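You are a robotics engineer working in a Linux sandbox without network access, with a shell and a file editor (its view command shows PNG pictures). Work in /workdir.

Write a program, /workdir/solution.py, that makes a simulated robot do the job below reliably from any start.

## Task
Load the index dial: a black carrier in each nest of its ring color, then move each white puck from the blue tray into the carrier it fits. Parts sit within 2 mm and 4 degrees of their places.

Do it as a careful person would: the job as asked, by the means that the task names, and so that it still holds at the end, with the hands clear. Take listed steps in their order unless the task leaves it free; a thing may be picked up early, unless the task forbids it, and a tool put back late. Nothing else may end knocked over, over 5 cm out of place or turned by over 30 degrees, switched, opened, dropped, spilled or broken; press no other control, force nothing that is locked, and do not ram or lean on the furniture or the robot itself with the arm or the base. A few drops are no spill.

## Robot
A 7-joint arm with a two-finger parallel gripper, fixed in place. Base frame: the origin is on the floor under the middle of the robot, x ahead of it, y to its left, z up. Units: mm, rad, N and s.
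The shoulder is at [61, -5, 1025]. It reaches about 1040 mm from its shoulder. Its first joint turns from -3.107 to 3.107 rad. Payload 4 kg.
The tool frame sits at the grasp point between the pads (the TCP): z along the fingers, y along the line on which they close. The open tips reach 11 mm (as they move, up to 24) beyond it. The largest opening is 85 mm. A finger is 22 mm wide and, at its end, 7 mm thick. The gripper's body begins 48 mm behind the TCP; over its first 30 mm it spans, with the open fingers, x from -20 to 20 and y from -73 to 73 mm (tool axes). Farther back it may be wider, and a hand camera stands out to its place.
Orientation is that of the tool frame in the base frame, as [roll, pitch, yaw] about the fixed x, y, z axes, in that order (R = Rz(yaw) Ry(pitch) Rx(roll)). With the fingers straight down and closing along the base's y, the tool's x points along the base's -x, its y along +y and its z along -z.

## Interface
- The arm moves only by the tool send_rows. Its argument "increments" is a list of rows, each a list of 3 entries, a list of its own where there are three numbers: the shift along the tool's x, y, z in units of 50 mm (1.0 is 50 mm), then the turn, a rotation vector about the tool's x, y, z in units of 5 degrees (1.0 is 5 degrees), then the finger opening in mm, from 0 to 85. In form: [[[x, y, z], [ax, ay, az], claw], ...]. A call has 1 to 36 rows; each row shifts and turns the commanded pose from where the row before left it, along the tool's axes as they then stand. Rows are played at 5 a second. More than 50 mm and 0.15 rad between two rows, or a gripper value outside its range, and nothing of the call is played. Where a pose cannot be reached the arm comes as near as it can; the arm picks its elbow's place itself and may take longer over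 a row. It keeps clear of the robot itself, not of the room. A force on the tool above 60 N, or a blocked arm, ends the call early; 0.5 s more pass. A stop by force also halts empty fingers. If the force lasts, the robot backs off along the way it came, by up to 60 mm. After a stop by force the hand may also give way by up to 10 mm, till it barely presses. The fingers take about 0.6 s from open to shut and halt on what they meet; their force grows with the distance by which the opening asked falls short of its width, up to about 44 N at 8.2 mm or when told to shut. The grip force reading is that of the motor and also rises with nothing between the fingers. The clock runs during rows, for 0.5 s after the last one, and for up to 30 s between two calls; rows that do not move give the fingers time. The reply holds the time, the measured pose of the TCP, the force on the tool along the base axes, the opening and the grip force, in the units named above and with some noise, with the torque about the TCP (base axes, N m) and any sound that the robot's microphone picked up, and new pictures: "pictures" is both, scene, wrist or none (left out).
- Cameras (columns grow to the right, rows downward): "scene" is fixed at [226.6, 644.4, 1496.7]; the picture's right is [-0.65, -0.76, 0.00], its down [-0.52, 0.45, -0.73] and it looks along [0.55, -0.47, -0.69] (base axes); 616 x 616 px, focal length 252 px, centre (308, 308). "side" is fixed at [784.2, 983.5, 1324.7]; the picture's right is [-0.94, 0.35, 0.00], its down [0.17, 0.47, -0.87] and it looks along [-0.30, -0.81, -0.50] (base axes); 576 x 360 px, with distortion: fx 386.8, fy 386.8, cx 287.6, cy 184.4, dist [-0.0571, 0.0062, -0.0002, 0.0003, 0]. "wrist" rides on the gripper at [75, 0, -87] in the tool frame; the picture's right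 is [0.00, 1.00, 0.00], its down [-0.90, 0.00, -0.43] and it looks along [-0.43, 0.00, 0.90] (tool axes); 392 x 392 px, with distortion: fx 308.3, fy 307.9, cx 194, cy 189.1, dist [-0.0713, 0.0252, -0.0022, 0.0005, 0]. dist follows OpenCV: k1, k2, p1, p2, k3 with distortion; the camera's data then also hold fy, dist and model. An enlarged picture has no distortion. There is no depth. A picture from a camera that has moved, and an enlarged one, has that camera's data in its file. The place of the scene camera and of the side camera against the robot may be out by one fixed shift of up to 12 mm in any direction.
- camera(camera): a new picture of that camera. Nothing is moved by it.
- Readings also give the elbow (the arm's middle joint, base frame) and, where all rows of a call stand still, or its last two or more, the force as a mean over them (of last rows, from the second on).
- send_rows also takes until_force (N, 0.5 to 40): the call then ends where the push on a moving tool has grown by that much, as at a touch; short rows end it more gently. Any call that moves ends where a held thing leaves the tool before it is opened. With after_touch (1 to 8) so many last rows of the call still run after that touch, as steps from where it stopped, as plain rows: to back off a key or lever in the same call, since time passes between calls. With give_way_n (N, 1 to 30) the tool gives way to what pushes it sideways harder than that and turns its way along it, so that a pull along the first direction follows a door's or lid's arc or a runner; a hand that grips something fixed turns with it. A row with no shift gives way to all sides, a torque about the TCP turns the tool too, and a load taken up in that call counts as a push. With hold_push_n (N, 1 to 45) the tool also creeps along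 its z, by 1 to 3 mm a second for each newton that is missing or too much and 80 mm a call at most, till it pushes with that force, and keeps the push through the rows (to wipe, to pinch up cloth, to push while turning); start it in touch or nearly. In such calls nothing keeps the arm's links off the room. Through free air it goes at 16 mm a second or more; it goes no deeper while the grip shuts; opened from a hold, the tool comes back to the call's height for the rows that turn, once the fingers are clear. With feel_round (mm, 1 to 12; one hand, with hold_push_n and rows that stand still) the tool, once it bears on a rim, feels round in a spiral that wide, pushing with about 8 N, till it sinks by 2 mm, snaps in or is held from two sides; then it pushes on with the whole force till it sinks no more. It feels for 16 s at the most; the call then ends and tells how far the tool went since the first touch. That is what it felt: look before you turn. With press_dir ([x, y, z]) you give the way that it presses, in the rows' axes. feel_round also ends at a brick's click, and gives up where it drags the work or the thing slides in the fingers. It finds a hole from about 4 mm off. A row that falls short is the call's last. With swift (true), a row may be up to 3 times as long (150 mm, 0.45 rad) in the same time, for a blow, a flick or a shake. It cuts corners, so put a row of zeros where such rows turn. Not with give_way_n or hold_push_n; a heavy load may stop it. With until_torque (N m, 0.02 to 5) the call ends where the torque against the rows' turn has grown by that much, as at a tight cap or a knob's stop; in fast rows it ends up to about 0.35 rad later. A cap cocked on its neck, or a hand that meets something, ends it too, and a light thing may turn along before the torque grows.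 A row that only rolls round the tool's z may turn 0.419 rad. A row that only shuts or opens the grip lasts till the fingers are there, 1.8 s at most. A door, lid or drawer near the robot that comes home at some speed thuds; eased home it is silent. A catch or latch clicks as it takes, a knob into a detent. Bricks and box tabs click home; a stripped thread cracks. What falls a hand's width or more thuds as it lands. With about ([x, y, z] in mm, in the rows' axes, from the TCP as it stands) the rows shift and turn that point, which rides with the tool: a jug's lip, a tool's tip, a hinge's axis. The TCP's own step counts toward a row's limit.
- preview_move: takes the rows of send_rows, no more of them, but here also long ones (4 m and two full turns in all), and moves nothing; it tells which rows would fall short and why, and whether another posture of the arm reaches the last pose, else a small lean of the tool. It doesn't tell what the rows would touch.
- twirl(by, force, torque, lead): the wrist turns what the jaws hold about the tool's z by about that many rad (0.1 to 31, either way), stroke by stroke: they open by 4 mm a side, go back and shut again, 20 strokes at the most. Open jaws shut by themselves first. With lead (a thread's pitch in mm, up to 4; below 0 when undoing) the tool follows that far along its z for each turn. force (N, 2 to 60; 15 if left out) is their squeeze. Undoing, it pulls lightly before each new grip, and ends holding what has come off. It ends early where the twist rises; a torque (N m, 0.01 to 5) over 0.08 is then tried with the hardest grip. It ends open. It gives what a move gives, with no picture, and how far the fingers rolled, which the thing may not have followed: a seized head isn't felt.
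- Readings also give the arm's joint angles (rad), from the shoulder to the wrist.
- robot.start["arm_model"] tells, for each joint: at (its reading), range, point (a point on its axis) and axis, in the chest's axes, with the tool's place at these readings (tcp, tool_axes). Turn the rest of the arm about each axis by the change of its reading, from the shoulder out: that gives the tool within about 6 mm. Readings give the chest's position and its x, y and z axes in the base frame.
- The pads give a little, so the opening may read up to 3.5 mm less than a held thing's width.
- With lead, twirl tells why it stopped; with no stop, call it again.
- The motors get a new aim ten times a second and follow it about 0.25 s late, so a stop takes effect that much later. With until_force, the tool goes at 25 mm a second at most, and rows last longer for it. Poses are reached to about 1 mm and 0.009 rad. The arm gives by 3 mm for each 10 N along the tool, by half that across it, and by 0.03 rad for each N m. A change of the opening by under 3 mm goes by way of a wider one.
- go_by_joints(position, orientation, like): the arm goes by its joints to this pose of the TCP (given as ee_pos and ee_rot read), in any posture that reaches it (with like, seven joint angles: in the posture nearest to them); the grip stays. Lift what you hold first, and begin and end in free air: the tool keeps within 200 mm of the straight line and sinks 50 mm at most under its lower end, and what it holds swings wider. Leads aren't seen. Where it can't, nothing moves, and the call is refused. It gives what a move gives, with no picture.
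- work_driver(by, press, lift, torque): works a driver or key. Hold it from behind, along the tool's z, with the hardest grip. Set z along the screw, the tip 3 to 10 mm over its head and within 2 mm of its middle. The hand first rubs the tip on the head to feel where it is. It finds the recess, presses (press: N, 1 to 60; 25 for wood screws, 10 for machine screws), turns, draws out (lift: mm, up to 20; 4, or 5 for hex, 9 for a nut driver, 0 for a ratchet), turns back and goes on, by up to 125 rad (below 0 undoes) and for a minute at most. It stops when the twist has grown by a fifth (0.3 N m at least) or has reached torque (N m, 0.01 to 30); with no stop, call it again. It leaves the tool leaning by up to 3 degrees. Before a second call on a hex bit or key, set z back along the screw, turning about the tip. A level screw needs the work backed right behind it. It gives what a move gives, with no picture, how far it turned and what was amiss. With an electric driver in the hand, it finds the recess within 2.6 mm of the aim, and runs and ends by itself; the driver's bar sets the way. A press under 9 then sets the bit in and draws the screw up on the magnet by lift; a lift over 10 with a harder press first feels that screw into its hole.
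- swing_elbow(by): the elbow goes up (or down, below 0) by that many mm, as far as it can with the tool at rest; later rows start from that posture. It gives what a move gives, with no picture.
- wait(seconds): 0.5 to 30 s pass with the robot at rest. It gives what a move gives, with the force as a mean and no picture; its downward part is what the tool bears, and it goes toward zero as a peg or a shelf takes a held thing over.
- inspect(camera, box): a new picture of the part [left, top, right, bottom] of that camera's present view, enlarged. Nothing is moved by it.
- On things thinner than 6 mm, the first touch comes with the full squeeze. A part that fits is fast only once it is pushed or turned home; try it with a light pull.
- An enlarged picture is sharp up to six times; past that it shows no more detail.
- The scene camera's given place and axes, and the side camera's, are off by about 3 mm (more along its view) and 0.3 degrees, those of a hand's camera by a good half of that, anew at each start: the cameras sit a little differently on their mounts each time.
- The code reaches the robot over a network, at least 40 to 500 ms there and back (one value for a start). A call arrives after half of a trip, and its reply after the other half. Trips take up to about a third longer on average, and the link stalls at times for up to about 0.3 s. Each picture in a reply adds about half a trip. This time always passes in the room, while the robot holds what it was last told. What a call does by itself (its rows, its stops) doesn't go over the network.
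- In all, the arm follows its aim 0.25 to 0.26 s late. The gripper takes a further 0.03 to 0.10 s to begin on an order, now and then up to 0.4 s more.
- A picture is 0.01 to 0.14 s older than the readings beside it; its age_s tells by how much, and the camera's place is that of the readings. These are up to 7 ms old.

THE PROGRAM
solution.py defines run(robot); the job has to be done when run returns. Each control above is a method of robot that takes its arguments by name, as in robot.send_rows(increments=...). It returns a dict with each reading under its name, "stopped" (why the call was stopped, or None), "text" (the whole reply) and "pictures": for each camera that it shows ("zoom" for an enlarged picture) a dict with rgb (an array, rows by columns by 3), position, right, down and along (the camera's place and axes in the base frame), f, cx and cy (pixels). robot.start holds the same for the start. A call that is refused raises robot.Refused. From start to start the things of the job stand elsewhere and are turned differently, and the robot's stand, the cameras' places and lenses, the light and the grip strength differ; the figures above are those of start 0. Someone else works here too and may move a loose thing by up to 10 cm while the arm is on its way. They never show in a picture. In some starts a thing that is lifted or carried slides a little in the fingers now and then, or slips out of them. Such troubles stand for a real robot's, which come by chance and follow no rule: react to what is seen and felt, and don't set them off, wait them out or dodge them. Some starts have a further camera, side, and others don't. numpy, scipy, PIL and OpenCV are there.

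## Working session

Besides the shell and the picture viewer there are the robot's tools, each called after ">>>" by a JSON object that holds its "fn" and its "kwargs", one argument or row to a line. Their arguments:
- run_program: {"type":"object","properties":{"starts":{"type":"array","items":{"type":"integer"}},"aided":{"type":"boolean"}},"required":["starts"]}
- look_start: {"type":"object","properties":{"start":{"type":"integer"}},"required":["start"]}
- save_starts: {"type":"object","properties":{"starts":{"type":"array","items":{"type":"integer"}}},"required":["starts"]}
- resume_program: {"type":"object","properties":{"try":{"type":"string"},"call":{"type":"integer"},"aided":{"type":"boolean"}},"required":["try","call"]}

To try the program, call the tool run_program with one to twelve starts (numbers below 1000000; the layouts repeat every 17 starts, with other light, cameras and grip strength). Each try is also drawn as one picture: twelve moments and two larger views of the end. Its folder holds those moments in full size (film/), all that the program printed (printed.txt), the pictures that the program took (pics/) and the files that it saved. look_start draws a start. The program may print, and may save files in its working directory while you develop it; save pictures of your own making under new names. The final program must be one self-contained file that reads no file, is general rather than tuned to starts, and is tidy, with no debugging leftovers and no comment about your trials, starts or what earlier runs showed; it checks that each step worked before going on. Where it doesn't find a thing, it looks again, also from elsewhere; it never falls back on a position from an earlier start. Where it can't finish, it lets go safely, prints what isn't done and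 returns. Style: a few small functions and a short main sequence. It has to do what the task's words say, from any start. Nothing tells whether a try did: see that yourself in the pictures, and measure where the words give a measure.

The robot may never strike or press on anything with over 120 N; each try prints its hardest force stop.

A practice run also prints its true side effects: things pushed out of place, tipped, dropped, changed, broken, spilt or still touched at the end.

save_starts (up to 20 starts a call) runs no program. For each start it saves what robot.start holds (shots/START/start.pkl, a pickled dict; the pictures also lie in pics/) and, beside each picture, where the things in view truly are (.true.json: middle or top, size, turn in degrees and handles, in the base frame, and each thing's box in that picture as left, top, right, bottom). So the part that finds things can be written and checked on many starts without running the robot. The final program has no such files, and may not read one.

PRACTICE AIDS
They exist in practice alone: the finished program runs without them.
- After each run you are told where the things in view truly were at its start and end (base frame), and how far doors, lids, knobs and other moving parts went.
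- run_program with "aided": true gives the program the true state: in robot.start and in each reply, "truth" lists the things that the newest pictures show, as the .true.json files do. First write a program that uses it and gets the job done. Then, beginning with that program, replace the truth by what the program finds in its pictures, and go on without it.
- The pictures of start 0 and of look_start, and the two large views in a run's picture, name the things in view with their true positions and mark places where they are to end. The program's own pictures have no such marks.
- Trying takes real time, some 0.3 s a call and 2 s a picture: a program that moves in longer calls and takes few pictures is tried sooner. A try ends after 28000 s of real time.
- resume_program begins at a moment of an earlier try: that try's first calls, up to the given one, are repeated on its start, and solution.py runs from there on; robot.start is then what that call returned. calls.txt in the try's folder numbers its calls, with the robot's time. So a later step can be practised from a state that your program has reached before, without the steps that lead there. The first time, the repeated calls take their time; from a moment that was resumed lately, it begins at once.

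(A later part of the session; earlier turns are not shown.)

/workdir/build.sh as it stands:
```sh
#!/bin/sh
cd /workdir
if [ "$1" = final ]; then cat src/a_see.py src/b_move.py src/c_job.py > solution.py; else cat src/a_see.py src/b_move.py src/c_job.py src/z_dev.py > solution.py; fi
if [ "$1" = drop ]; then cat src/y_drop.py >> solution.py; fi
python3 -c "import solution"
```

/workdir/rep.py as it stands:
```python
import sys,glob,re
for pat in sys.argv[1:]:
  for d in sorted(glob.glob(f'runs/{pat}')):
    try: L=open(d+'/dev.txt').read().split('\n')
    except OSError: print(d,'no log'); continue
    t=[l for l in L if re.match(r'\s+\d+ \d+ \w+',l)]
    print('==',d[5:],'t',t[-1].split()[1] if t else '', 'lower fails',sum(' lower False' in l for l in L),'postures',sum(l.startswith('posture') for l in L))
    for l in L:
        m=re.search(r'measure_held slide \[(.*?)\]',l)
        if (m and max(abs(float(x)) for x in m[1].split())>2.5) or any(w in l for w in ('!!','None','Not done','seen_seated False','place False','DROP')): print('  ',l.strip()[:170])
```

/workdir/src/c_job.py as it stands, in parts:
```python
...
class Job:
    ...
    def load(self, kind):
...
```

>>> {"fn": "run_program", "kwargs": {
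  "starts": [6,7,8,9],
  "aided": true
}}

```text
start 6: the program ran to its end; ended at 259 s after 172 calls; force stops 0; side effects: none; picture: runs/009_start6/film.png
truly, at the start (base frame, mm): small test carrier middle [482.0, 315.0, 804.0], turned 178.0 degrees; small test puck middle [420.0, -318.0, 808.0], turned -78.0 degrees; medium test carrier middle [459.0, 91.0, 804.0], turned -173.0 degrees; medium test puck middle [514.0, -373.0, 808.0], turned -78.0 degrees; large test carrier middle [481.0, 195.0, 804.0], turned -25.0 degrees; large test puck middle [405.0, -246.0, 808.0], turned -78.0 degrees; small test carrier middle [362.0, 17.0, 804.0], turned 136.0 degrees; small test puck middle [493.0, -215.0, 808.0], turned 11.0 degrees; medium test carrier middle [549.0, 43.0, 804.0], turned -52.0 degrees; medium test puck middle [522.0, -302.0, 808.0], turned 1.0 degrees; large test carrier middle [396.0, 311.0, 804.0], turned 122.0 degrees; large test puck middle [436.0, -390.0, 808.0], turned -78.0 degrees; infeed tray middle [459.0, -307.0, 800.0], turned -78.0 degrees
truly, at the end (base frame, mm): small test carrier middle [482.0, 315.0, 804.0], turned 178.0 degrees; small test puck middle [420.0, -318.0, 808.0], turned -78.0 degrees; medium test carrier middle [459.0, 91.0, 804.0], turned -173.0 degrees; medium test puck middle [514.0, -373.0, 808.0], turned -78.0 degrees; large test carrier middle [397.0, -135.0, 836.0], turned -15.0 degrees; large test puck middle [405.0, -246.0, 808.0], turned -78.0 degrees; small test carrier middle [453.0, -168.0, 836.0], turned 176.0 degrees; small test puck middle [493.0, -215.0, 808.0], turned 11.0 degrees; medium test carrier middle [511.0, -135.0, 836.0], turned 77.0 degrees;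 medium test puck middle [522.0, -302.0, 808.0], turned 1.0 degrees; large test carrier middle [509.0, 52.0, 804.0], turned -23.0 degrees; large test puck middle [436.0, -390.0, 808.0], turned -78.0 degrees; ring gauge middle [655.0, 230.0, 802.0], turned -90.0 degrees
truly, parts that move: zero button slides from 0 (shut) to 4 (open) mm: -0 at the start, -0 to -0 on the way, -0 at the end; bench scale tare button slides from 0 (shut) to 2 (open) mm: -0 at the start, -0 to -0 on the way, -0 at the end; read button slides from 0 (shut) to 4 (open) mm: -0 at the start, -0 to -0 on the way, -0 at the end
Not done: no red carrier could be seated. Not seated: red carrier, yellow carrier, green carrier, green puck, yellow puck, red puck, red puck, yellow puck, green puck.

start 7: the program ran to its end; ended at 615 s after 418 calls; force stops 0; side effects: none; picture: runs/009_start7/film.png
truly, at the start (base frame, mm): small test carrier middle [698.0, 403.0, 804.0], turned 52.0 degrees; small test puck middle [628.0, -272.0, 808.0], turned -90.0 degrees; medium test carrier middle [607.0, 113.0, 804.0], turned 119.0 degrees; medium test puck middle [728.0, -340.0, 808.0], turned 123.0 degrees; large test carrier middle [574.0, 249.0, 804.0], turned -79.0 degrees; large test puck middle [619.0, -183.0, 808.0], turned -77.0 degrees; small test carrier middle [704.0, 217.0, 804.0], turned 160.0 degrees; small test puck middle [708.0, -198.0, 808.0], turned -90.0 degrees; medium test carrier middle [740.0, 102.0, 804.0], turned -86.0 degrees; medium test puck middle [698.0, -266.0, 808.0], turned -49.0 degrees; large test carrier middle [591.0, 337.0, 804.0], turned 174.0 degrees; large test puck middle [628.0, -345.0, 808.0], turned -90.0 degrees
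truly, at the end (base frame, mm): small test carrier middle [654.0, 13.0, 836.0], turned -101.0 degrees; small test puck middle [654.0, -120.0, 849.0], turned -64.0 degrees; medium test carrier middle [598.0, -19.0, 836.0], turned -139.0 degrees; medium test puck middle [712.0, -85.0, 849.0], turned -46.0 degrees; large test carrier middle [711.0, -18.0, 836.0], turned 106.0 degrees; large test puck middle [711.0, -19.0, 849.0], turned -178.0 degrees; small test carrier middle [654.0, -119.0, 836.0], turned -136.0 degrees; small test puck middle [653.0, 13.0, 849.0], turned -21.0 degrees; medium test carrier middle [712.0, -85.0, 836.0], turned 33.0 degrees; medium test puck middle [598.0, -19.0, 849.0], turned 40.0 degrees; large test carrier middle [597.0, -86.0, 836.0], turned -2.0 degrees; large test puck middle [597.0, -86.0, 849.0], turned -69.0 degrees; infeed tray middle [668.0, -269.0, 800.0], turned -90.0 degrees; notepad middle [865.0, -180.0, 799.0], turned -87.0 degrees; rubber stamp middle [870.0, -360.0, 834.0], turned -90.0 degrees; puck middle [1023.0, 36.0, 808.0], turned -90.0 degrees
truly, parts that move: emergency stop knob slides from 0 (shut) to 8 (open) mm: 0 at the start, 0 to 0 on the way, 0 at the end

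start 8: the program ran to its end; ended at 240 s after 165 calls; force stops 0; side effects: none; picture: runs/009_start8/film.png
truly, at the start (base frame, mm): small test carrier middle [556.0, 180.0, 804.0], turned -19.0 degrees; small test puck middle [435.0, -255.0, 808.0], turned -90.0 degrees; medium test carrier middle [615.0, 69.0, 804.0], turned -110.0 degrees; medium test puck middle [522.0, -307.0, 808.0], turned 97.0 degrees; large test carrier middle [427.0, 435.0, 804.0], turned -20.0 degrees; large test puck middle [455.0, -174.0, 808.0], turned 17.0 degrees; small test carrier middle [510.0, 334.0, 804.0], turned -89.0 degrees; small test puck middle [515.0, -181.0, 808.0], turned -90.0 degrees; medium test carrier middle [445.0, 150.0, 804.0], turned 21.0 degrees; medium test puck middle [520.0, -242.0, 808.0], turned 94.0 degrees; large test carrier middle [428.0, 253.0, 804.0], turned -89.0 degrees; large test puck middle [436.0, -329.0, 808.0], turned -90.0 degrees
truly, at the end (base frame, mm): small test carrier middle [504.0, -68.0, 836.0], turned -99.0 degrees; small test puck middle [435.0, -255.0, 808.0], turned -90.0 degrees; medium test carrier middle [613.0, 30.0, 824.0], turned -98.0 degrees; medium test puck middle [522.0, -307.0, 808.0], turned 97.0 degrees; large test carrier middle [565.0, 195.0, 804.0], turned 129.0 degrees; large test puck middle [455.0, -174.0, 808.0], turned 17.0 degrees; small test carrier middle [510.0, 334.0, 804.0], turned -89.0 degrees; small test puck middle [515.0, -181.0, 808.0], turned -90.0 degrees; medium test carrier middle [562.0, -35.0, 836.0], turned 119.0 degrees; medium test puck middle [520.0, -242.0, 808.0], turned 94.0 degrees; large test carrier middle [447.0, -35.0, 836.0], turned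 179.0 degrees; large test puck middle [436.0, -329.0, 808.0], turned -90.0 degrees; infeed tray middle [475.0, -253.0, 800.0], turned -90.0 degrees
truly, parts that move: bench scale tare button slides from 0 (shut) to 2 (open) mm: -0 at the start, -0 to -0 on the way, -0 at the end; zero button slides from 0 (shut) to 4 (open) mm: -0 at the start, -0 to -0 on the way, -0 at the end; read button slides from 0 (shut) to 4 (open) mm: -0 at the start, -0 to -0 on the way, -0 at the end
Not done: no red carrier could be seated. Not seated: red carrier, yellow carrier, green carrier, green puck, yellow puck, red puck, red puck, yellow puck, green puck.

start 9: the program ran to its end; ended at 583 s after 377 calls; force stops 0; side effects: none; picture: runs/009_start9/film.png
truly, at the start (base frame, mm): small test carrier middle [710.0, 71.0, 804.0], turned -8.0 degrees; small test puck middle [570.0, -337.0, 808.0], turned -102.0 degrees; medium test carrier middle [664.0, 301.0, 804.0], turned -144.0 degrees; medium test puck middle [633.0, -426.0, 808.0], turned -102.0 degrees; large test carrier middle [558.0, 317.0, 804.0], turned 143.0 degrees; large test puck middle [585.0, -265.0, 808.0], turned -102.0 degrees; small test carrier middle [651.0, 191.0, 804.0], turned 68.0 degrees; small test puck middle [645.0, -293.0, 808.0], turned 81.0 degrees; medium test carrier middle [539.0, 48.0, 804.0], turned 154.0 degrees; medium test puck middle [649.0, -365.0, 808.0], turned 26.0 degrees; large test carrier middle [534.0, 184.0, 804.0], turned -109.0 degrees; large test puck middle [555.0, -409.0, 808.0], turned -102.0 degrees
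truly, at the end (base frame, mm): small test carrier middle [604.0, -168.0, 836.0], turned 34.0 degrees; small test puck middle [605.0, -168.0, 849.0], turned -69.0 degrees; medium test carrier middle [547.0, -69.0, 836.0], turned -28.0 degrees; medium test puck middle [662.0, -135.0, 849.0], turned 28.0 degrees; large test carrier middle [662.0, -69.0, 836.0], turned -17.0 degrees; large test puck middle [662.0, -70.0, 849.0], turned -91.0 degrees; small test carrier middle [604.0, -36.0, 836.0], turned 54.0 degrees; small test puck middle [604.0, -36.0, 849.0], turned 91.0 degrees; medium test carrier middle [662.0, -135.0, 836.0], turned 164.0 degrees; medium test puck middle [547.0, -68.0, 849.0], turned -145.0 degrees; large test carrier middle [547.0, -135.0, 836.0], turned 75.0 degrees; large test puck middle [548.0, -135.0, 849.0], turned -70.0 degrees; infeed tray middle [609.0, -343.0, 800.0], turned -102.0 degrees; notepad middle [815.0, -230.0, 799.0], turned -87.0 degrees; rubber stamp middle [820.0, -410.0, 834.0], turned -90.0 degrees; bench scale tare button middle [954.0, -265.0, 814.0], slid to -0.0 (shut 0.0, open 2.0)
truly, parts that move: bench scale tare button slides from 0 (shut) to 2 (open) mm: -0 at the start, -0 to -0 on the way, -0 at the end; emergency stop knob slides from 0 (shut) to 8 (open) mm: 0 at the start, 0 to 0 on the way, 0 at the end
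```

```bash
cd /workdir && python3 rep.py '009*'
```

```text
== 009_start6 t 222 lower fails 0 postures 1
   DROP 36 green r 32 [('sma', [-60.0, 50.0, 841.0], 0)]
   36 63 place False
   DROP 73 yellow r 66 [('med', [64.0, 5.0, 841.0], 0)]
   73 114 place False
   DROP 110 red r 89 [('lar', [-16.0, 134.0, 804.0], 0)]
   110 168 place False
   DROP 144 red r 74 [('lar', [55.0, 155.0, 804.0], 180)]
   144 222 place False
   Not done: no red carrier could be seated. Not seated: red carrier, yellow carrier, green carrier, green puck, yellow puck, red puck, red puck, yellow puck, green puck.
== 009_start7 t 604 lower fails 0 postures 1
   DROP 58 red r 64 [('lar', [-75.0, 83.0, 825.0], 69)]
   58 100 place False
   DROP 117 yellow r 65 [('med', [-94.0, 103.0, 822.0], 0)]
   117 190 place False
   DROP 202 green r 65 [('sma', [3.0, 81.0, 841.0], 0)]
   202 310 place False
   DROP 254 green r 66 [('sma', [2.0, 47.0, 854.0], 0)]
   254 385 place False
   DROP 330 yellow r 65 [('med', [77.0, -133.0, 808.0], 180)]
   330 492 place False
   DROP 366 red r 65 [('lar', [-58.0, -32.0, 849.0], 0)]
   366 544 place False
== 009_start8 t 208 lower fails 0 postures 1
   DROP 64 yellow r 67 [('med', [109.0, 32.0, 824.0], 61)]
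   64 103 place False
   DROP 101 red r 103 [('lar', [-67.0, 116.0, 804.0], 0)]
   101 157 place False
   DROP 137 red r 81 [('lar', [61.0, 197.0, 804.0], 180)]
   137 208 place False
   Not done: no red carrier could be seated. Not seated: red carrier, yellow carrier, green carrier, green puck, yellow puck, red puck, red puck, yellow puck, green puck.
== 009_start9 t 571 lower fails 0 postures 2
   DROP 34 green r 66 [('sma', [0.0, -66.0, 836.0], 0)]
   34 62 place False
   DROP 84 red r 59 [('lar', [-62.0, 60.0, 841.0], 0)]
   84 138 place False
   DROP 167 green r 66 [('sma', [5.0, 89.0, 841.0], 0)]
   167 265 place False
   DROP 217 green r 54 [('sma', [25.0, -154.0, 808.0], 0)]
   217 344 place False
   DROP 252 yellow r 44 [('med', [-19.0, -78.0, 854.0], 0)]
   252 396 place False
   DROP 309 red r 100 [('lar', [-46.0, -153.0, 812.0], 9)]
   309 480 place False
```

```bash
cd /workdir && python3 - <<'E'
import pickle,numpy as np,cv2
T=[]
for run,n0 in (('009_start6',144),('009_start8',64),('009_start8',137),('009_start7',58)):
    L=pickle.load(open(f'runs/{run}/log.pkl','rb'))
    ims=[e[4]['pictures']['wrist']['rgb'] for e in L if e[0]=='call' and e[1]>=n0 and e[2]=='camera'][:2]
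    T.append(np.vstack(ims))
cv2.imwrite('my/dr.png',np.hstack(T)[...,::-1])
E
sed -n '/DROP 58/,+8p' runs/009_start7/dev.txt | cut -c1-130
```

```text
DROP 58 red r 64 [('lar', [-75.0, 83.0, 825.0], 69)]
  58 100 place False
    63 find c r [591.5 336.5 811.8] t0.1 m1.00 d [-0.2  0.1 -1.8]  true-d [ 0.5 -0.5 -1.2] t0
  63 106 choose_grip yaw 82 lean 0 j [0.464, 0.55, -0.152, 1.686, 0.188, 0.475, -0.157]
    65 see_again c r [591.5 336.2 813.3] t0.2 m1.00 d [-0.  -0.3  1.5]  true-d [ 0.5 -0.8  0.3] t0
    68 see_again c r [591.3 336.2 813.3] t0.2 m1.00 d [-0.1 -0.  -0.1]  true-d [ 0.3 -0.8  0.3] t0
  69 118 pick c r [-0.1 -0.   9.4] t0.2 m1.00 w 57.6
    72 measure_held c r [597.5 -88.3 877.3] t0.2 m1.00 d [ 0.6 -1.   0.1]  true-d [ 0.5 -0.3  0.3] t0
    72 measure_held c r [597.5 -88.2 877.2] t0.2 m1.00 d [ 0.5 -0.9  4. ]  true-d [ 0.4 -0.2  0.2] t0
```

View /workdir/my/dr.png

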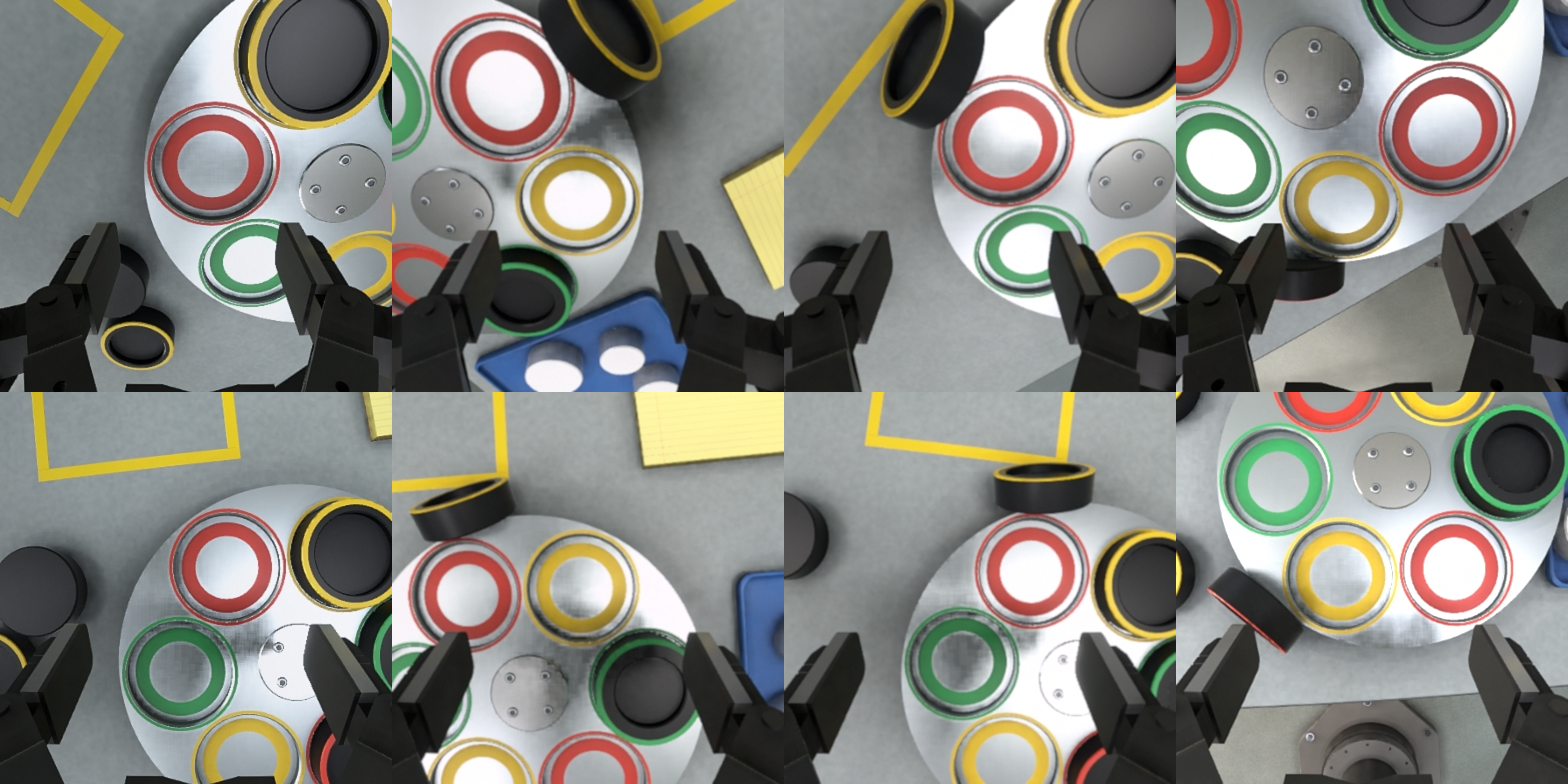

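```bash
cd /workdir && ./build.sh
```

```text
(no output)
```

>>> {"fn": "run_program", "kwargs": {
  "starts": [17,18,19,20,21,22,23,24,25,26,27,28],
  "aided": true
}}

```text
start 17: the program ran to its end; ended at 527 s after 343 calls; force stops 0; side effects: none; picture: runs/010_start17/film.png
truly, at the start (base frame, mm): small test carrier middle [571.0, 419.0, 804.0], turned 148.0 degrees; small test puck middle [509.0, -141.0, 808.0], turned -94.0 degrees; medium test carrier middle [750.0, 284.0, 804.0], turned 113.0 degrees; medium test puck middle [584.0, -219.0, 808.0], turned -94.0 degrees; large test carrier middle [449.0, 515.0, 804.0], turned 103.0 degrees; large test puck middle [514.0, -67.0, 808.0], turned -94.0 degrees; small test carrier middle [632.0, 554.0, 804.0], turned 24.0 degrees; small test puck middle [579.0, -81.0, 808.0], turned -74.0 degrees; medium test carrier middle [485.0, 231.0, 804.0], turned 92.0 degrees; medium test puck middle [589.0, -146.0, 808.0], turned -94.0 degrees; large test carrier middle [577.0, 310.0, 804.0], turned -3.0 degrees; large test puck middle [505.0, -214.0, 808.0], turned -94.0 degrees
truly, at the end (base frame, mm): small test carrier middle [554.0, 31.0, 836.0], turned -161.0 degrees; small test puck middle [554.0, 31.0, 849.0], turned -69.0 degrees; medium test carrier middle [496.0, 131.0, 836.0], turned 113.0 degrees; medium test puck middle [610.0, 65.0, 849.0], turned 34.0 degrees; large test carrier middle [612.0, 131.0, 836.0], turned -11.0 degrees; large test puck middle [612.0, 131.0, 849.0], turned 155.0 degrees; small test carrier middle [555.0, 164.0, 836.0], turned -35.0 degrees; small test puck middle [555.0, 164.0, 849.0], turned -65.0 degrees; medium test carrier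 middle [611.0, 65.0, 836.0], turned 78.0 degrees; medium test puck middle [495.0, 132.0, 849.0], turned -18.0 degrees; large test carrier middle [497.0, 65.0, 836.0], turned -12.0 degrees; large test puck middle [498.0, 65.0, 849.0], turned -83.0 degrees; infeed tray middle [549.0, -141.0, 800.0], turned -94.0 degrees; notepad middle [765.0, -30.0, 799.0], turned -87.0 degrees; rubber stamp middle [770.0, -210.0, 834.0], turned -90.0 degrees; puck middle [923.0, 186.0, 808.0], turned -90.0 degrees
truly, parts that move: zero button slides from 0 (shut) to 4 (open) mm: -0 at the start, -0 to -0 on the way, -0 at the end; read button slides from 0 (shut) to 4 (open) mm: -0 at the start, -0 to -0 on the way, -0 at the end

start 18: the program ran to its end; ended at 421 s after 295 calls; force stops 0; side effects: none; picture: runs/010_start18/film.png
truly, at the start (base frame, mm): small test carrier middle [670.0, 27.0, 804.0], turned -125.0 degrees; small test puck middle [488.0, -339.0, 808.0], turned -92.0 degrees; medium test carrier middle [541.0, 96.0, 804.0], turned 44.0 degrees; medium test puck middle [551.0, -407.0, 808.0], turned 16.0 degrees; large test carrier middle [515.0, 206.0, 804.0], turned -78.0 degrees; large test puck middle [502.0, -264.0, 808.0], turned 121.0 degrees; small test carrier middle [540.0, 331.0, 804.0], turned -67.0 degrees; small test puck middle [570.0, -268.0, 808.0], turned -92.0 degrees; medium test carrier middle [615.0, 202.0, 804.0], turned -140.0 degrees; medium test puck middle [568.0, -341.0, 808.0], turned -92.0 degrees; large test carrier middle [444.0, 27.0, 804.0], turned -167.0 degrees; large test puck middle [486.0, -412.0, 808.0], turned -92.0 degrees; ring gauge middle [755.0, 230.0, 802.0], turned -90.0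 degrees
truly, at the end (base frame, mm): small test carrier middle [554.0, -169.0, 836.0], turned -98.0 degrees; small test puck middle [555.0, -169.0, 849.0], turned -54.0 degrees; medium test carrier middle [612.0, -136.0, 836.0], turned 32.0 degrees; medium test puck middle [612.0, -135.0, 849.0], turned 130.0 degrees; large test carrier middle [611.0, -70.0, 836.0], turned 130.0 degrees; large test puck middle [612.0, -70.0, 849.0], turned 129.0 degrees; small test carrier middle [555.0, -37.0, 836.0], turned 176.0 degrees; small test puck middle [555.0, -37.0, 849.0], turned -42.0 degrees; medium test carrier middle [498.0, -69.0, 836.0], turned -160.0 degrees; medium test puck middle [497.0, -68.0, 849.0], turned 2.0 degrees; large test carrier middle [497.0, -135.0, 836.0], turned 151.0 degrees; large test puck middle [497.0, -135.0, 849.0], turned -85.0 degrees; infeed tray middle [528.0, -338.0, 800.0], turned -92.0 degrees; notepad middle [765.0, -230.0, 799.0], turned -87.0 degrees; rubber stamp middle [770.0, -410.0, 834.0], turned -90.0 degrees; bench scale tare button middle [904.0, -265.0, 814.0], slid to -0.0 (shut 0.0, open 2.0)
truly, parts that move: bench scale tare button slides from 0 (shut) to 2 (open) mm: -0 at the start, -0 to -0 on the way, -0 at the end; zero button slides from 0 (shut) to 4 (open) mm: -0 at the start, -0 to -0 on the way, -0 at the end; read button slides from 0 (shut) to 4 (open) mm: -0 at the start, -0 to -0 on the way, -0 at the end

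start 19: the program ran to its end; ended at 479 s after 314 calls; force stops 0; side effects: none; picture: runs/010_start19/film.png
truly, at the start (base frame, mm): small test carrier middle [581.0, 54.0, 804.0], turned 124.0 degrees; small test puck middle [606.0, -325.0, 808.0], turned -79.0 degrees; medium test carrier middle [767.0, -33.0, 804.0], turned -122.0 degrees; medium test puck middle [724.0, -389.0, 808.0], turned -80.0 degrees; large test carrier middle [636.0, 324.0, 804.0], turned -12.0 degrees; large test puck middle [593.0, -253.0, 808.0], turned -79.0 degrees; small test carrier middle [696.0, 164.0, 804.0], turned -25.0 degrees; small test puck middle [658.0, -240.0, 808.0], turned -83.0 degrees; medium test carrier middle [565.0, 230.0, 804.0], turned -113.0 degrees; medium test puck middle [685.0, -310.0, 808.0], turned -79.0 degrees; large test carrier middle [582.0, 149.0, 804.0], turned -90.0 degrees; large test puck middle [620.0, -397.0, 808.0], turned -79.0 degrees; infeed tray middle [645.0, -315.0, 800.0], turned -79.0 degrees
truly, at the end (base frame, mm): small test carrier middle [655.0, -168.0, 836.0], turned 118.0 degrees; small test puck middle [654.0, -167.0, 849.0], turned -49.0 degrees; medium test carrier middle [712.0, -135.0, 836.0], turned -67.0 degrees; medium test puck middle [712.0, -134.0, 849.0], turned -27.0 degrees; large test carrier middle [712.0, -70.0, 836.0], turned -19.0 degrees; large test puck middle [712.0, -70.0, 849.0], turned -91.0 degrees; small test carrier middle [654.0, -35.0, 836.0], turned -92.0 degrees; small test puck middle [655.0, -35.0, 849.0], turned -38.0 degrees; medium test carrier middle [597.0, -69.0, 836.0], turned -160.0 degrees; medium test puck middle [597.0, -69.0, 849.0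], turned 7.0 degrees; large test carrier middle [598.0, -135.0, 836.0], turned 142.0 degrees; large test puck middle [598.0, -135.0, 849.0], turned -81.0 degrees; infeed tray middle [645.0, -315.0, 800.0], turned -79.0 degrees; notepad middle [865.0, -230.0, 799.0], turned -87.0 degrees; rubber stamp middle [870.0, -410.0, 834.0], turned -90.0 degrees; bench scale tare button middle [1004.0, -265.0, 814.0], slid to -0.0 (shut 0.0, open 2.0)
truly, parts that move: bench scale tare button slides from 0 (shut) to 2 (open) mm: -0 at the start, -0 to -0 on the way, -0 at the end; zero button slides from 0 (shut) to 4 (open) mm: -0 at the start, -0 to -0 on the way, -0 at the end; read button slides from 0 (shut) to 4 (open) mm: -0 at the start, -0 to -0 on the way, -0 at the end

start 20: the program ran to its end; ended at 491 s after 345 calls; force stops 0; side effects: none; picture: runs/010_start20/film.png
truly, at the start (base frame, mm): small test carrier middle [527.0, 339.0, 804.0], turned -102.0 degrees; small test puck middle [426.0, -120.0, 808.0], turned -58.0 degrees; medium test carrier middle [454.0, 231.0, 804.0], turned 22.0 degrees; medium test puck middle [553.0, -189.0, 808.0], turned 33.0 degrees; large test carrier middle [456.0, 535.0, 804.0], turned -2.0 degrees; large test puck middle [445.0, -49.0, 808.0], turned -85.0 degrees; small test carrier middle [547.0, 428.0, 804.0], turned 88.0 degrees; small test puck middle [547.0, -27.0, 808.0], turned -52.0 degrees; medium test carrier middle [592.0, 246.0, 804.0], turned -37.0 degrees; medium test puck middle [531.0, -114.0, 808.0], turned -85.0 degrees; large test carrier middle [434.0, 343.0, 804.0], turned 11.0 degrees; large test puck middle [459.0, -195.0, 808.0], turned -85.0 degrees
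truly, at the end (base frame, mm): small test carrier middle [504.0, 32.0, 836.0], turned -76.0 degrees; small test puck middle [504.0, 33.0, 849.0], turned -70.0 degrees; medium test carrier middle [447.0, 132.0, 836.0], turned -31.0 degrees; medium test puck middle [562.0, 65.0, 849.0], turned 129.0 degrees; large test carrier middle [561.0, 130.0, 836.0], turned -34.0 degrees; large test puck middle [561.0, 131.0, 849.0], turned -93.0 degrees; small test carrier middle [504.0, 164.0, 836.0], turned 106.0 degrees; small test puck middle [505.0, 163.0, 849.0], turned 26.0 degrees; medium test carrier middle [562.0, 65.0, 836.0], turned 43.0 degrees; medium test puck middle [447.0, 131.0, 849.0], turned -11.0 degrees; large test carrier middle [447.0, 66.0, 836.0], turned -11.0 degrees; large test puck middle [447.0, 65.0, 849.0], turned -36.0 degrees; infeed tray middle [491.0, -116.0, 800.0], turned -85.0 degrees; notepad middle [715.0, -30.0, 799.0], turned -87.0 degrees; rubber stamp middle [720.0, -210.0, 834.0], turned -90.0 degrees; puck middle [873.0, 186.0, 808.0], turned -90.0 degrees
truly, parts that move: bench scale tare button slides from 0 (shut) to 2 (open) mm: -0 at the start, -0 to -0 on the way, -0 at the end; zero button slides from 0 (shut) to 4 (open) mm: -0 at the start, -0 to -0 on the way, -0 at the end; read button slides from 0 (shut) to 4 (open) mm: -0 at the start, -0 to -0 on the way, -0 at the end

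start 21: the program ran to its end; ended at 217 s after 111 calls; force stops 0; side effects: none; picture: runs/010_start21/film.png
truly, at the start (base frame, mm): small test carrier middle [589.0, 80.0, 804.0], turned -59.0 degrees; small test puck middle [646.0, -229.0, 808.0], turned -173.0 degrees; medium test carrier middle [748.0, 408.0, 804.0], turned -23.0 degrees; medium test puck middle [701.0, -313.0, 808.0], turned -90.0 degrees; large test carrier middle [647.0, 302.0, 804.0], turned 87.0 degrees; large test puck middle [620.0, -167.0, 808.0], turned -90.0 degrees; small test carrier middle [696.0, 74.0, 804.0], turned 168.0 degrees; small test puck middle [700.0, -166.0, 808.0], turned -90.0 degrees; medium test carrier middle [599.0, 199.0, 804.0], turned -167.0 degrees; medium test puck middle [701.0, -240.0, 808.0], turned -90.0 degrees; large test carrier middle [689.0, 216.0, 804.0], turned 13.0 degrees; large test puck middle [608.0, -300.0, 808.0], turned 77.0 degrees
truly, at the end (base frame, mm): small test carrier middle [589.0, 80.0, 804.0], turned -59.0 degrees; small test puck middle [646.0, -229.0, 808.0], turned -173.0 degrees; medium test carrier middle [748.0, 408.0, 804.0], turned -23.0 degrees; medium test puck middle [701.0, -313.0, 808.0], turned -90.0 degrees; large test carrier middle [647.0, 302.0, 804.0], turned 87.0 degrees; large test puck middle [620.0, -167.0, 808.0], turned -90.0 degrees; small test carrier middle [655.0, -118.0, 836.0], turned -106.0 degrees; small test puck middle [700.0, -166.0, 808.0], turned -90.0 degrees; medium test carrier middle [711.0, -85.0, 836.0], turned -45.0 degrees; medium test puck middle [701.0, -240.0, 808.0], turned -90.0 degrees; large test carrier middle [598.0, -85.0, 836.0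], turned 9.0 degrees; large test puck middle [608.0, -300.0, 808.0], turned 77.0 degrees
truly, parts that move: bench scale tare button slides from 0 (shut) to 2 (open) mm: -0 at the start, -0 to -0 on the way, -0 at the end; zero button slides from 0 (shut) to 4 (open) mm: -0 at the start, -0 to -0 on the way, -0 at the end; read button slides from 0 (shut) to 4 (open) mm: -0 at the start, -0 to -0 on the way, -0 at the end
Not done: no yellow carrier could be seated. Not seated: yellow carrier, red carrier, green carrier, green puck, red puck, yellow puck, yellow puck, red puck, green puck.

start 22: the program ran to its end; ended at 501 s after 301 calls; force stops 0; side effects: none; picture: runs/010_start22/film.png
truly, at the start (base frame, mm): small test carrier middle [663.0, 81.0, 804.0], turned 71.0 degrees; small test puck middle [558.0, -258.0, 808.0], turned -92.0 degrees; medium test carrier middle [647.0, 280.0, 804.0], turned 176.0 degrees; medium test puck middle [615.0, -334.0, 808.0], turned -9.0 degrees; large test carrier middle [502.0, 368.0, 804.0], turned -102.0 degrees; large test puck middle [560.0, -184.0, 808.0], turned -92.0 degrees; small test carrier middle [652.0, 173.0, 804.0], turned -58.0 degrees; small test puck middle [640.0, -187.0, 808.0], turned -92.0 degrees; medium test carrier middle [664.0, 371.0, 804.0], turned -104.0 degrees; medium test puck middle [638.0, -260.0, 808.0], turned -92.0 degrees; large test carrier middle [541.0, 157.0, 804.0], turned -50.0 degrees; large test puck middle [555.0, -331.0, 808.0], turned -92.0 degrees; infeed tray middle [598.0, -256.0, 800.0], turned -92.0 degrees; rubber stamp middle [820.0, -360.0, 834.0], turned -90.0 degrees; notepad middle [815.0, -180.0, 799.0], turned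 -87.0 degrees
truly, at the end (base frame, mm): small test carrier middle [604.0, -118.0, 836.0], turned 55.0 degrees; small test puck middle [604.0, -118.0, 849.0], turned -60.0 degrees; medium test carrier middle [662.0, -85.0, 836.0], turned -112.0 degrees; medium test puck middle [662.0, -84.0, 849.0], turned 105.0 degrees; large test carrier middle [662.0, -19.0, 836.0], turned -149.0 degrees; large test puck middle [662.0, -19.0, 849.0], turned -79.0 degrees; small test carrier middle [604.0, 14.0, 836.0], turned -51.0 degrees; small test puck middle [605.0, 14.0, 849.0], turned -44.0 degrees; medium test carrier middle [547.0, -19.0, 836.0], turned -38.0 degrees; medium test puck middle [548.0, -18.0, 849.0], turned -8.0 degrees; large test carrier middle [548.0, -85.0, 836.0], turned -106.0 degrees; large test puck middle [548.0, -85.0, 849.0], turned -89.0 degrees; infeed tray middle [598.0, -256.0, 800.0], turned -92.0 degrees; notepad middle [815.0, -180.0, 799.0], turned -87.0 degrees; rubber stamp middle [820.0, -360.0, 834.0], turned -90.0 degrees; puck middle [973.0, 36.0, 808.0], turned -90.0 degrees
truly, parts that move: zero button slides from 0 (shut) to 4 (open) mm: -0 at the start, -0 to -0 on the way, -0 at the end; read button slides from 0 (shut) to 4 (open) mm: -0 at the start, -0 to -0 on the way, -0 at the end

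start 23: the program ran to its end; ended at 512 s after 292 calls; force stops 0; side effects: none; picture: runs/010_start23/film.png
truly, at the start (base frame, mm): small test carrier middle [482.0, 315.0, 804.0], turned 178.0 degrees; small test puck middle [420.0, -318.0, 808.0], turned -78.0 degrees; medium test carrier middle [459.0, 91.0, 804.0], turned -173.0 degrees; medium test puck middle [514.0, -373.0, 808.0], turned -78.0 degrees; large test carrier middle [481.0, 196.0, 804.0], turned -25.0 degrees; large test puck middle [405.0, -246.0, 808.0], turned -78.0 degrees; small test carrier middle [362.0, 17.0, 804.0], turned 136.0 degrees; small test puck middle [493.0, -215.0, 808.0], turned 11.0 degrees; medium test carrier middle [549.0, 43.0, 804.0], turned -52.0 degrees; medium test puck middle [522.0, -302.0, 808.0], turned 1.0 degrees; large test carrier middle [396.0, 311.0, 804.0], turned 122.0 degrees; large test puck middle [436.0, -390.0, 808.0], turned -78.0 degrees; infeed tray middle [459.0, -307.0, 800.0], turned -78.0 degrees
truly, at the end (base frame, mm): small test carrier middle [454.0, -37.0, 836.0], turned -136.0 degrees; small test puck middle [455.0, -169.0, 849.0], turned -35.0 degrees; medium test carrier middle [397.0, -69.0, 836.0], turned -64.0 degrees; medium test puck middle [512.0, -135.0, 849.0], turned 29.0 degrees; large test carrier middle [397.0, -136.0, 836.0], turned -35.0 degrees; large test puck middle [511.0, -70.0, 849.0], turned -94.0 degrees; small test carrier middle [455.0, -169.0, 836.0], turned 163.0 degrees; small test puck middle [454.0, -37.0, 849.0], turned 75.0 degrees; medium test carrier middle [511.0, -135.0, 836.0], turned 41.0 degrees; medium test puck middle [397.0, -70.0, 849.0], turned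 49.0 degrees; large test carrier middle [511.0, -70.0, 836.0], turned -50.0 degrees; large test puck middle [398.0, -136.0, 849.0], turned -84.0 degrees; infeed tray middle [459.0, -307.0, 800.0], turned -78.0 degrees; notepad middle [665.0, -230.0, 799.0], turned -87.0 degrees; rubber stamp middle [670.0, -410.0, 834.0], turned -90.0 degrees; bench scale tare button middle [804.0, -265.0, 814.0], slid to -0.0 (shut 0.0, open 2.0)
truly, parts that move: zero button slides from 0 (shut) to 4 (open) mm: -0 at the start, -0 to -0 on the way, -0 at the end; bench scale tare button slides from 0 (shut) to 2 (open) mm: -0 at the start, -0 to -0 on the way, -0 at the end; read button slides from 0 (shut) to 4 (open) mm: -0 at the start, -0 to -0 on the way, -0 at the end

start 24: the program ran to its end; ended at 458 s after 321 calls; force stops 0; side effects: none; picture: runs/010_start24/film.png
truly, at the start (base frame, mm): small test carrier middle [698.0, 403.0, 804.0], turned 52.0 degrees; small test puck middle [628.0, -272.0, 808.0], turned -90.0 degrees; medium test carrier middle [607.0, 113.0, 804.0], turned 119.0 degrees; medium test puck middle [728.0, -340.0, 808.0], turned 123.0 degrees; large test carrier middle [574.0, 249.0, 804.0], turned -79.0 degrees; large test puck middle [619.0, -183.0, 808.0], turned -77.0 degrees; small test carrier middle [704.0, 217.0, 804.0], turned 160.0 degrees; small test puck middle [708.0, -198.0, 808.0], turned -90.0 degrees; medium test carrier middle [740.0, 102.0, 804.0], turned -86.0 degrees; medium test puck middle [698.0, -266.0, 808.0], turned -49.0 degrees; large test carrier middle [591.0, 337.0, 804.0], turned 174.0 degrees; large test puck middle [628.0, -345.0, 808.0], turned -90.0 degrees
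truly, at the end (base frame, mm): small test carrier middle [654.0, 13.0, 836.0], turned 57.0 degrees; small test puck middle [655.0, -119.0, 849.0], turned -57.0 degrees; medium test carrier middle [597.0, -19.0, 836.0], turned 167.0 degrees; medium test puck middle [712.0, -85.0, 849.0], turned -157.0 degrees; large test carrier middle [597.0, -86.0, 836.0], turned -126.0 degrees; large test puck middle [712.0, -20.0, 849.0], turned -179.0 degrees; small test carrier middle [655.0, -119.0, 836.0], turned 179.0 degrees; small test puck middle [654.0, 14.0, 849.0], turned -35.0 degrees; medium test carrier middle [712.0, -85.0, 836.0], turned -12.0 degrees; medium test puck middle [598.0, -19.0, 849.0], turned 41.0 degrees; large test carrier middle [712.0, -19.0, 836.0], turned 126.0 degrees; large test puck middle [597.0, -87.0, 849.0], turned -89.0 degrees; infeed tray middle [668.0, -269.0, 800.0], turned -90.0 degrees; notepad middle [865.0, -180.0, 799.0], turned -87.0 degrees; rubber stamp middle [870.0, -360.0, 834.0], turned -90.0 degrees; bench scale tare button middle [1004.0, -215.0, 814.0], slid to -0.0 (shut 0.0, open 2.0)
truly, parts that move: zero button slides from 0 (shut) to 4 (open) mm: -0 at the start, -0 to -0 on the way, -0 at the end; read button slides from 0 (shut) to 4 (open) mm: -0 at the start, -0 to -0 on the way, -0 at the end; bench scale tare button slides from 0 (shut) to 2 (open) mm: -0 at the start, -0 to -0 on the way, -0 at the end

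start 25: the program ran to its end; ended at 462 s after 326 calls; force stops 0; side effects: none; picture: runs/010_start25/film.png
truly, at the start (base frame, mm): small test carrier middle [556.0, 180.0, 804.0], turned -19.0 degrees; small test puck middle [435.0, -255.0, 808.0], turned -90.0 degrees; medium test carrier middle [615.0, 69.0, 804.0], turned -110.0 degrees; medium test puck middle [522.0, -307.0, 808.0], turned 97.0 degrees; large test carrier middle [427.0, 435.0, 804.0], turned -20.0 degrees; large test puck middle [455.0, -174.0, 808.0], turned 17.0 degrees; small test carrier middle [510.0, 334.0, 804.0], turned -89.0 degrees; small test puck middle [515.0, -181.0, 808.0], turned -90.0 degrees; medium test carrier middle [445.0, 150.0, 804.0], turned 21.0 degrees; medium test puck middle [520.0, -242.0, 808.0], turned 94.0 degrees; large test carrier middle [428.0, 253.0, 804.0], turned -89.0 degrees; large test puck middle [436.0, -329.0, 808.0], turned -90.0 degrees
truly, at the end (base frame, mm): small test carrier middle [504.0, -67.0, 836.0], turned -107.0 degrees; small test puck middle [504.0, -67.0, 849.0], turned -56.0 degrees; medium test carrier middle [562.0, -36.0, 836.0], turned -110.0 degrees; medium test puck middle [562.0, -36.0, 849.0], turned -170.0 degrees; large test carrier middle [562.0, 31.0, 836.0], turned 164.0 degrees; large test puck middle [563.0, 32.0, 849.0], turned 33.0 degrees; small test carrier middle [505.0, 64.0, 836.0], turned -43.0 degrees; small test puck middle [505.0, 65.0, 849.0], turned -46.0 degrees; medium test carrier middle [448.0, 31.0, 836.0], turned 111.0 degrees; medium test puck middle [448.0, 31.0, 849.0], turned -179.0 degrees; large test carrier middle [447.0, -36.0, 836.0], turned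 103.0 degrees; large test puck middle [448.0, -36.0, 849.0], turned -87.0 degrees; notepad middle [715.0, -130.0, 799.0], turned -87.0 degrees; infeed tray middle [475.0, -253.0, 800.0], turned -90.0 degrees; rubber stamp middle [720.0, -310.0, 834.0], turned -90.0 degrees; puck middle [873.0, 86.0, 808.0], turned -90.0 degrees
truly, parts that move: zero button slides from 0 (shut) to 4 (open) mm: -0 at the start, -0 to -0 on the way, -0 at the end; read button slides from 0 (shut) to 4 (open) mm: -0 at the start, -0 to -0 on the way, -0 at the end

start 26: the program ran to its end; ended at 472 s after 319 calls; force stops 0; side effects: none; picture: runs/010_start26/film.png
truly, at the start (base frame, mm): small test carrier middle [710.0, 71.0, 804.0], turned -8.0 degrees; small test puck middle [570.0, -337.0, 808.0], turned -102.0 degrees; medium test carrier middle [664.0, 301.0, 804.0], turned -144.0 degrees; medium test puck middle [633.0, -426.0, 808.0], turned -102.0 degrees; large test carrier middle [558.0, 317.0, 804.0], turned 143.0 degrees; large test puck middle [585.0, -265.0, 808.0], turned -102.0 degrees; small test carrier middle [651.0, 191.0, 804.0], turned 68.0 degrees; small test puck middle [645.0, -293.0, 808.0], turned 81.0 degrees; medium test carrier middle [539.0, 48.0, 804.0], turned 154.0 degrees; medium test puck middle [649.0, -365.0, 808.0], turned 26.0 degrees; large test carrier middle [534.0, 184.0, 804.0], turned -109.0 degrees; large test puck middle [555.0, -409.0, 808.0], turned -102.0 degrees
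truly, at the end (base frame, mm): small test carrier middle [604.0, -168.0, 836.0], turned 54.0 degrees; small test puck middle [604.0, -168.0, 849.0], turned -69.0 degrees; medium test carrier middle [547.0, -69.0, 836.0], turned -36.0 degrees; medium test puck middle [661.0, -134.0, 849.0], turned 31.0 degrees; large test carrier middle [661.0, -70.0, 836.0], turned 133.0 degrees; large test puck middle [662.0, -70.0, 849.0], turned -90.0 degrees; small test carrier middle [605.0, -36.0, 836.0], turned 109.0 degrees; small test puck middle [605.0, -37.0, 849.0], turned 107.0 degrees; medium test carrier middle [661.0, -135.0, 836.0], turned 171.0 degrees; medium test puck middle [548.0, -69.0, 849.0], turned 140.0 degrees; large test carrier middle [547.0, -136.0, 836.0], turned 80.0 degrees; large test puck middle [547.0, -136.0, 849.0], turned -85.0 degrees; infeed tray middle [610.0, -343.0, 800.0], turned -102.0 degrees; notepad middle [815.0, -230.0, 799.0], turned -87.0 degrees; rubber stamp middle [820.0, -410.0, 834.0], turned -90.0 degrees; bench scale tare button middle [954.0, -265.0, 814.0], slid to -0.0 (shut 0.0, open 2.0)
truly, parts that move: bench scale tare button slides from 0 (shut) to 2 (open) mm: -0 at the start, -0 to -0 on the way, -0 at the end; zero button slides from 0 (shut) to 4 (open) mm: -0 at the start, -0 to -0 on the way, -0 at the end; read button slides from 0 (shut) to 4 (open) mm: -0 at the start, -0 to -0 on the way, -0 at the end

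start 27: the program ran to its end; ended at 481 s after 331 calls; force stops 0; side effects: none; picture: runs/010_start27/film.png
truly, at the start (base frame, mm): small test carrier middle [609.0, 200.0, 804.0], turned 96.0 degrees; small test puck middle [575.0, -210.0, 808.0], turned -99.0 degrees; medium test carrier middle [514.0, 161.0, 804.0], turned 177.0 degrees; medium test puck middle [668.0, -285.0, 808.0], turned -105.0 degrees; large test carrier middle [643.0, 355.0, 804.0], turned -82.0 degrees; large test puck middle [586.0, -137.0, 808.0], turned -99.0 degrees; small test carrier middle [786.0, 209.0, 804.0], turned -4.0 degrees; small test puck middle [665.0, -150.0, 808.0], turned -99.0 degrees; medium test carrier middle [518.0, 314.0, 804.0], turned 144.0 degrees; medium test puck middle [654.0, -222.0, 808.0], turned -99.0 degrees; large test carrier middle [806.0, 18.0, 804.0], turned 112.0 degrees; large test puck middle [563.0, -282.0, 808.0], turned -99.0 degrees
truly, at the end (base frame, mm): small test carrier middle [605.0, -68.0, 836.0], turned 158.0 degrees; small test puck middle [605.0, -69.0, 849.0], turned -77.0 degrees; medium test carrier middle [662.0, -35.0, 836.0], turned -62.0 degrees; medium test puck middle [661.0, -35.0, 849.0], turned -35.0 degrees; large test carrier middle [661.0, 30.0, 836.0], turned -116.0 degrees; large test puck middle [661.0, 30.0, 849.0], turned -93.0 degrees; small test carrier middle [604.0, 64.0, 836.0], turned 17.0 degrees; small test puck middle [605.0, 64.0, 849.0], turned -33.0 degrees; medium test carrier middle [547.0, 32.0, 836.0], turned 87.0 degrees; medium test puck middle [547.0, 32.0, 849.0], turned -11.0 degrees; large test carrier middle [547.0, -36.0, 836.0], turned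 88.0 degrees; large test puck middle [546.0, -36.0, 849.0], turned -85.0 degrees; infeed tray middle [615.0, -214.0, 800.0], turned -99.0 degrees; notepad middle [815.0, -130.0, 799.0], turned -87.0 degrees; rubber stamp middle [820.0, -310.0, 834.0], turned -90.0 degrees; puck middle [973.0, 86.0, 808.0], turned -90.0 degrees
truly, parts that move: zero button slides from 0 (shut) to 4 (open) mm: -0 at the start, -0 to -0 on the way, -0 at the end; read button slides from 0 (shut) to 4 (open) mm: -0 at the start, -0 to -0 on the way, -0 at the end

start 28: the program ran to its end; ended at 511 s after 321 calls; force stops 0; side effects: none; picture: runs/010_start28/film.png
truly, at the start (base frame, mm): small test carrier middle [453.0, 479.0, 804.0], turned 74.0 degrees; small test puck middle [495.0, -202.0, 808.0], turned -89.0 degrees; medium test carrier middle [530.0, 212.0, 804.0], turned 50.0 degrees; medium test puck middle [577.0, -274.0, 808.0], turned -89.0 degrees; large test carrier middle [663.0, 368.0, 804.0], turned 49.0 degrees; large test puck middle [494.0, -129.0, 808.0], turned -89.0 degrees; small test carrier middle [569.0, 335.0, 804.0], turned -99.0 degrees; small test puck middle [574.0, -127.0, 808.0], turned -89.0 degrees; medium test carrier middle [583.0, 527.0, 804.0], turned -73.0 degrees; medium test puck middle [575.0, -201.0, 808.0], turned -89.0 degrees; large test carrier middle [477.0, 310.0, 804.0], turned -97.0 degrees; large test puck middle [497.0, -276.0, 808.0], turned -89.0 degrees; infeed tray middle [535.0, -199.0, 800.0], turned -89.0 degrees
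truly, at the end (base frame, mm): small test carrier middle [554.0, 113.0, 836.0], turned 15.0 degrees; small test puck middle [555.0, -19.0, 849.0], turned -64.0 degrees; medium test carrier middle [612.0, 15.0, 836.0], turned 3.0 degrees; medium test puck middle [611.0, 16.0, 849.0], turned 37.0 degrees; large test carrier middle [612.0, 80.0, 836.0], turned 11.0 degrees; large test puck middle [611.0, 80.0, 849.0], turned -87.0 degrees; small test carrier middle [554.0, -19.0, 836.0], turned -50.0 degrees; small test puck middle [554.0, 113.0, 849.0], turned -37.0 degrees; medium test carrier middle [497.0, 81.0, 836.0], turned -65.0 degrees; medium test puck middle [497.0, 81.0, 849.0], turned 0.0 degrees; large test carrier middle [497.0, 14.0, 836.0], turned 99.0 degrees; large test puck middle [497.0, 14.0, 849.0], turned -87.0 degrees; infeed tray middle [535.0, -199.0, 800.0], turned -89.0 degrees; notepad middle [765.0, -80.0, 799.0], turned -87.0 degrees; rubber stamp middle [770.0, -260.0, 834.0], turned -90.0 degrees; bench scale tare button middle [904.0, -115.0, 814.0], slid to -0.0 (shut 0.0, open 2.0)
truly, parts that move: zero button slides from 0 (shut) to 4 (open) mm: -0 at the start, -0 to -0 on the way, -0 at the end; read button slides from 0 (shut) to 4 (open) mm: -0 at the start, -0 to -0 on the way, -0 at the end; bench scale tare button slides from 0 (shut) to 2 (open) mm: -0 at the start, -0 to -0 on the way, -0 at the end
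```

```bash
cd /workdir && python3 rep.py '010*'
```

```text
== 010_start17 t 515 lower fails 0 postures 2
   116 184 pick None w 68.0
== 010_start18 t 410 lower fails 0 postures 2
== 010_start19 t 467 lower fails 0 postures 1
== 010_start20 t 480 lower fails 0 postures 1
   !! 35 send_rows 60.7 [529.1, 336.9, 887.1] 46.5 ['stopped in row 2: the held thing left the tool; the commanded pose is now the measured one']
   35 61 place False
   !! 90 send_rows 136.9 [434.8, 341.6, 887.1] 46.2 ['stopped in row 1: the held thing left the tool; the commanded pose is now the measured one']
   90 137 place False
   !! 101 send_rows 154.3 [439.4, 345.6, 886.6] 46.0 ['stopped in row 5: the held thing left the tool; the commanded pose is now the measured one']
   101 154 place False
== 010_start21 t 175 lower fails 0 postures 1
   Not done: no yellow carrier could be seated. Not seated: yellow carrier, red carrier, green carrier, green puck, red puck, yellow puck, yellow puck, red puck, green puck.
== 010_start22 t 488 lower fails 0 postures 2
   272 455 pick None w 46.4
== 010_start23 t 499 lower fails 0 postures 1
== 010_start24 t 447 lower fails 0 postures 1
== 010_start25 t 451 lower fails 1 postures 1
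== 010_start26 t 460 lower fails 0 postures 2
   72 111 pick None w 68.5
   131 202 measure_held slide [-2.  0.  3.] c y [-1.9 -0.  12.5] t0.1 m1.00
== 010_start27 t 469 lower fails 0 postures 1
   49 81 pick None w 67.9
   103 164 place False
== 010_start28 t 498 lower fails 0 postures 1
```

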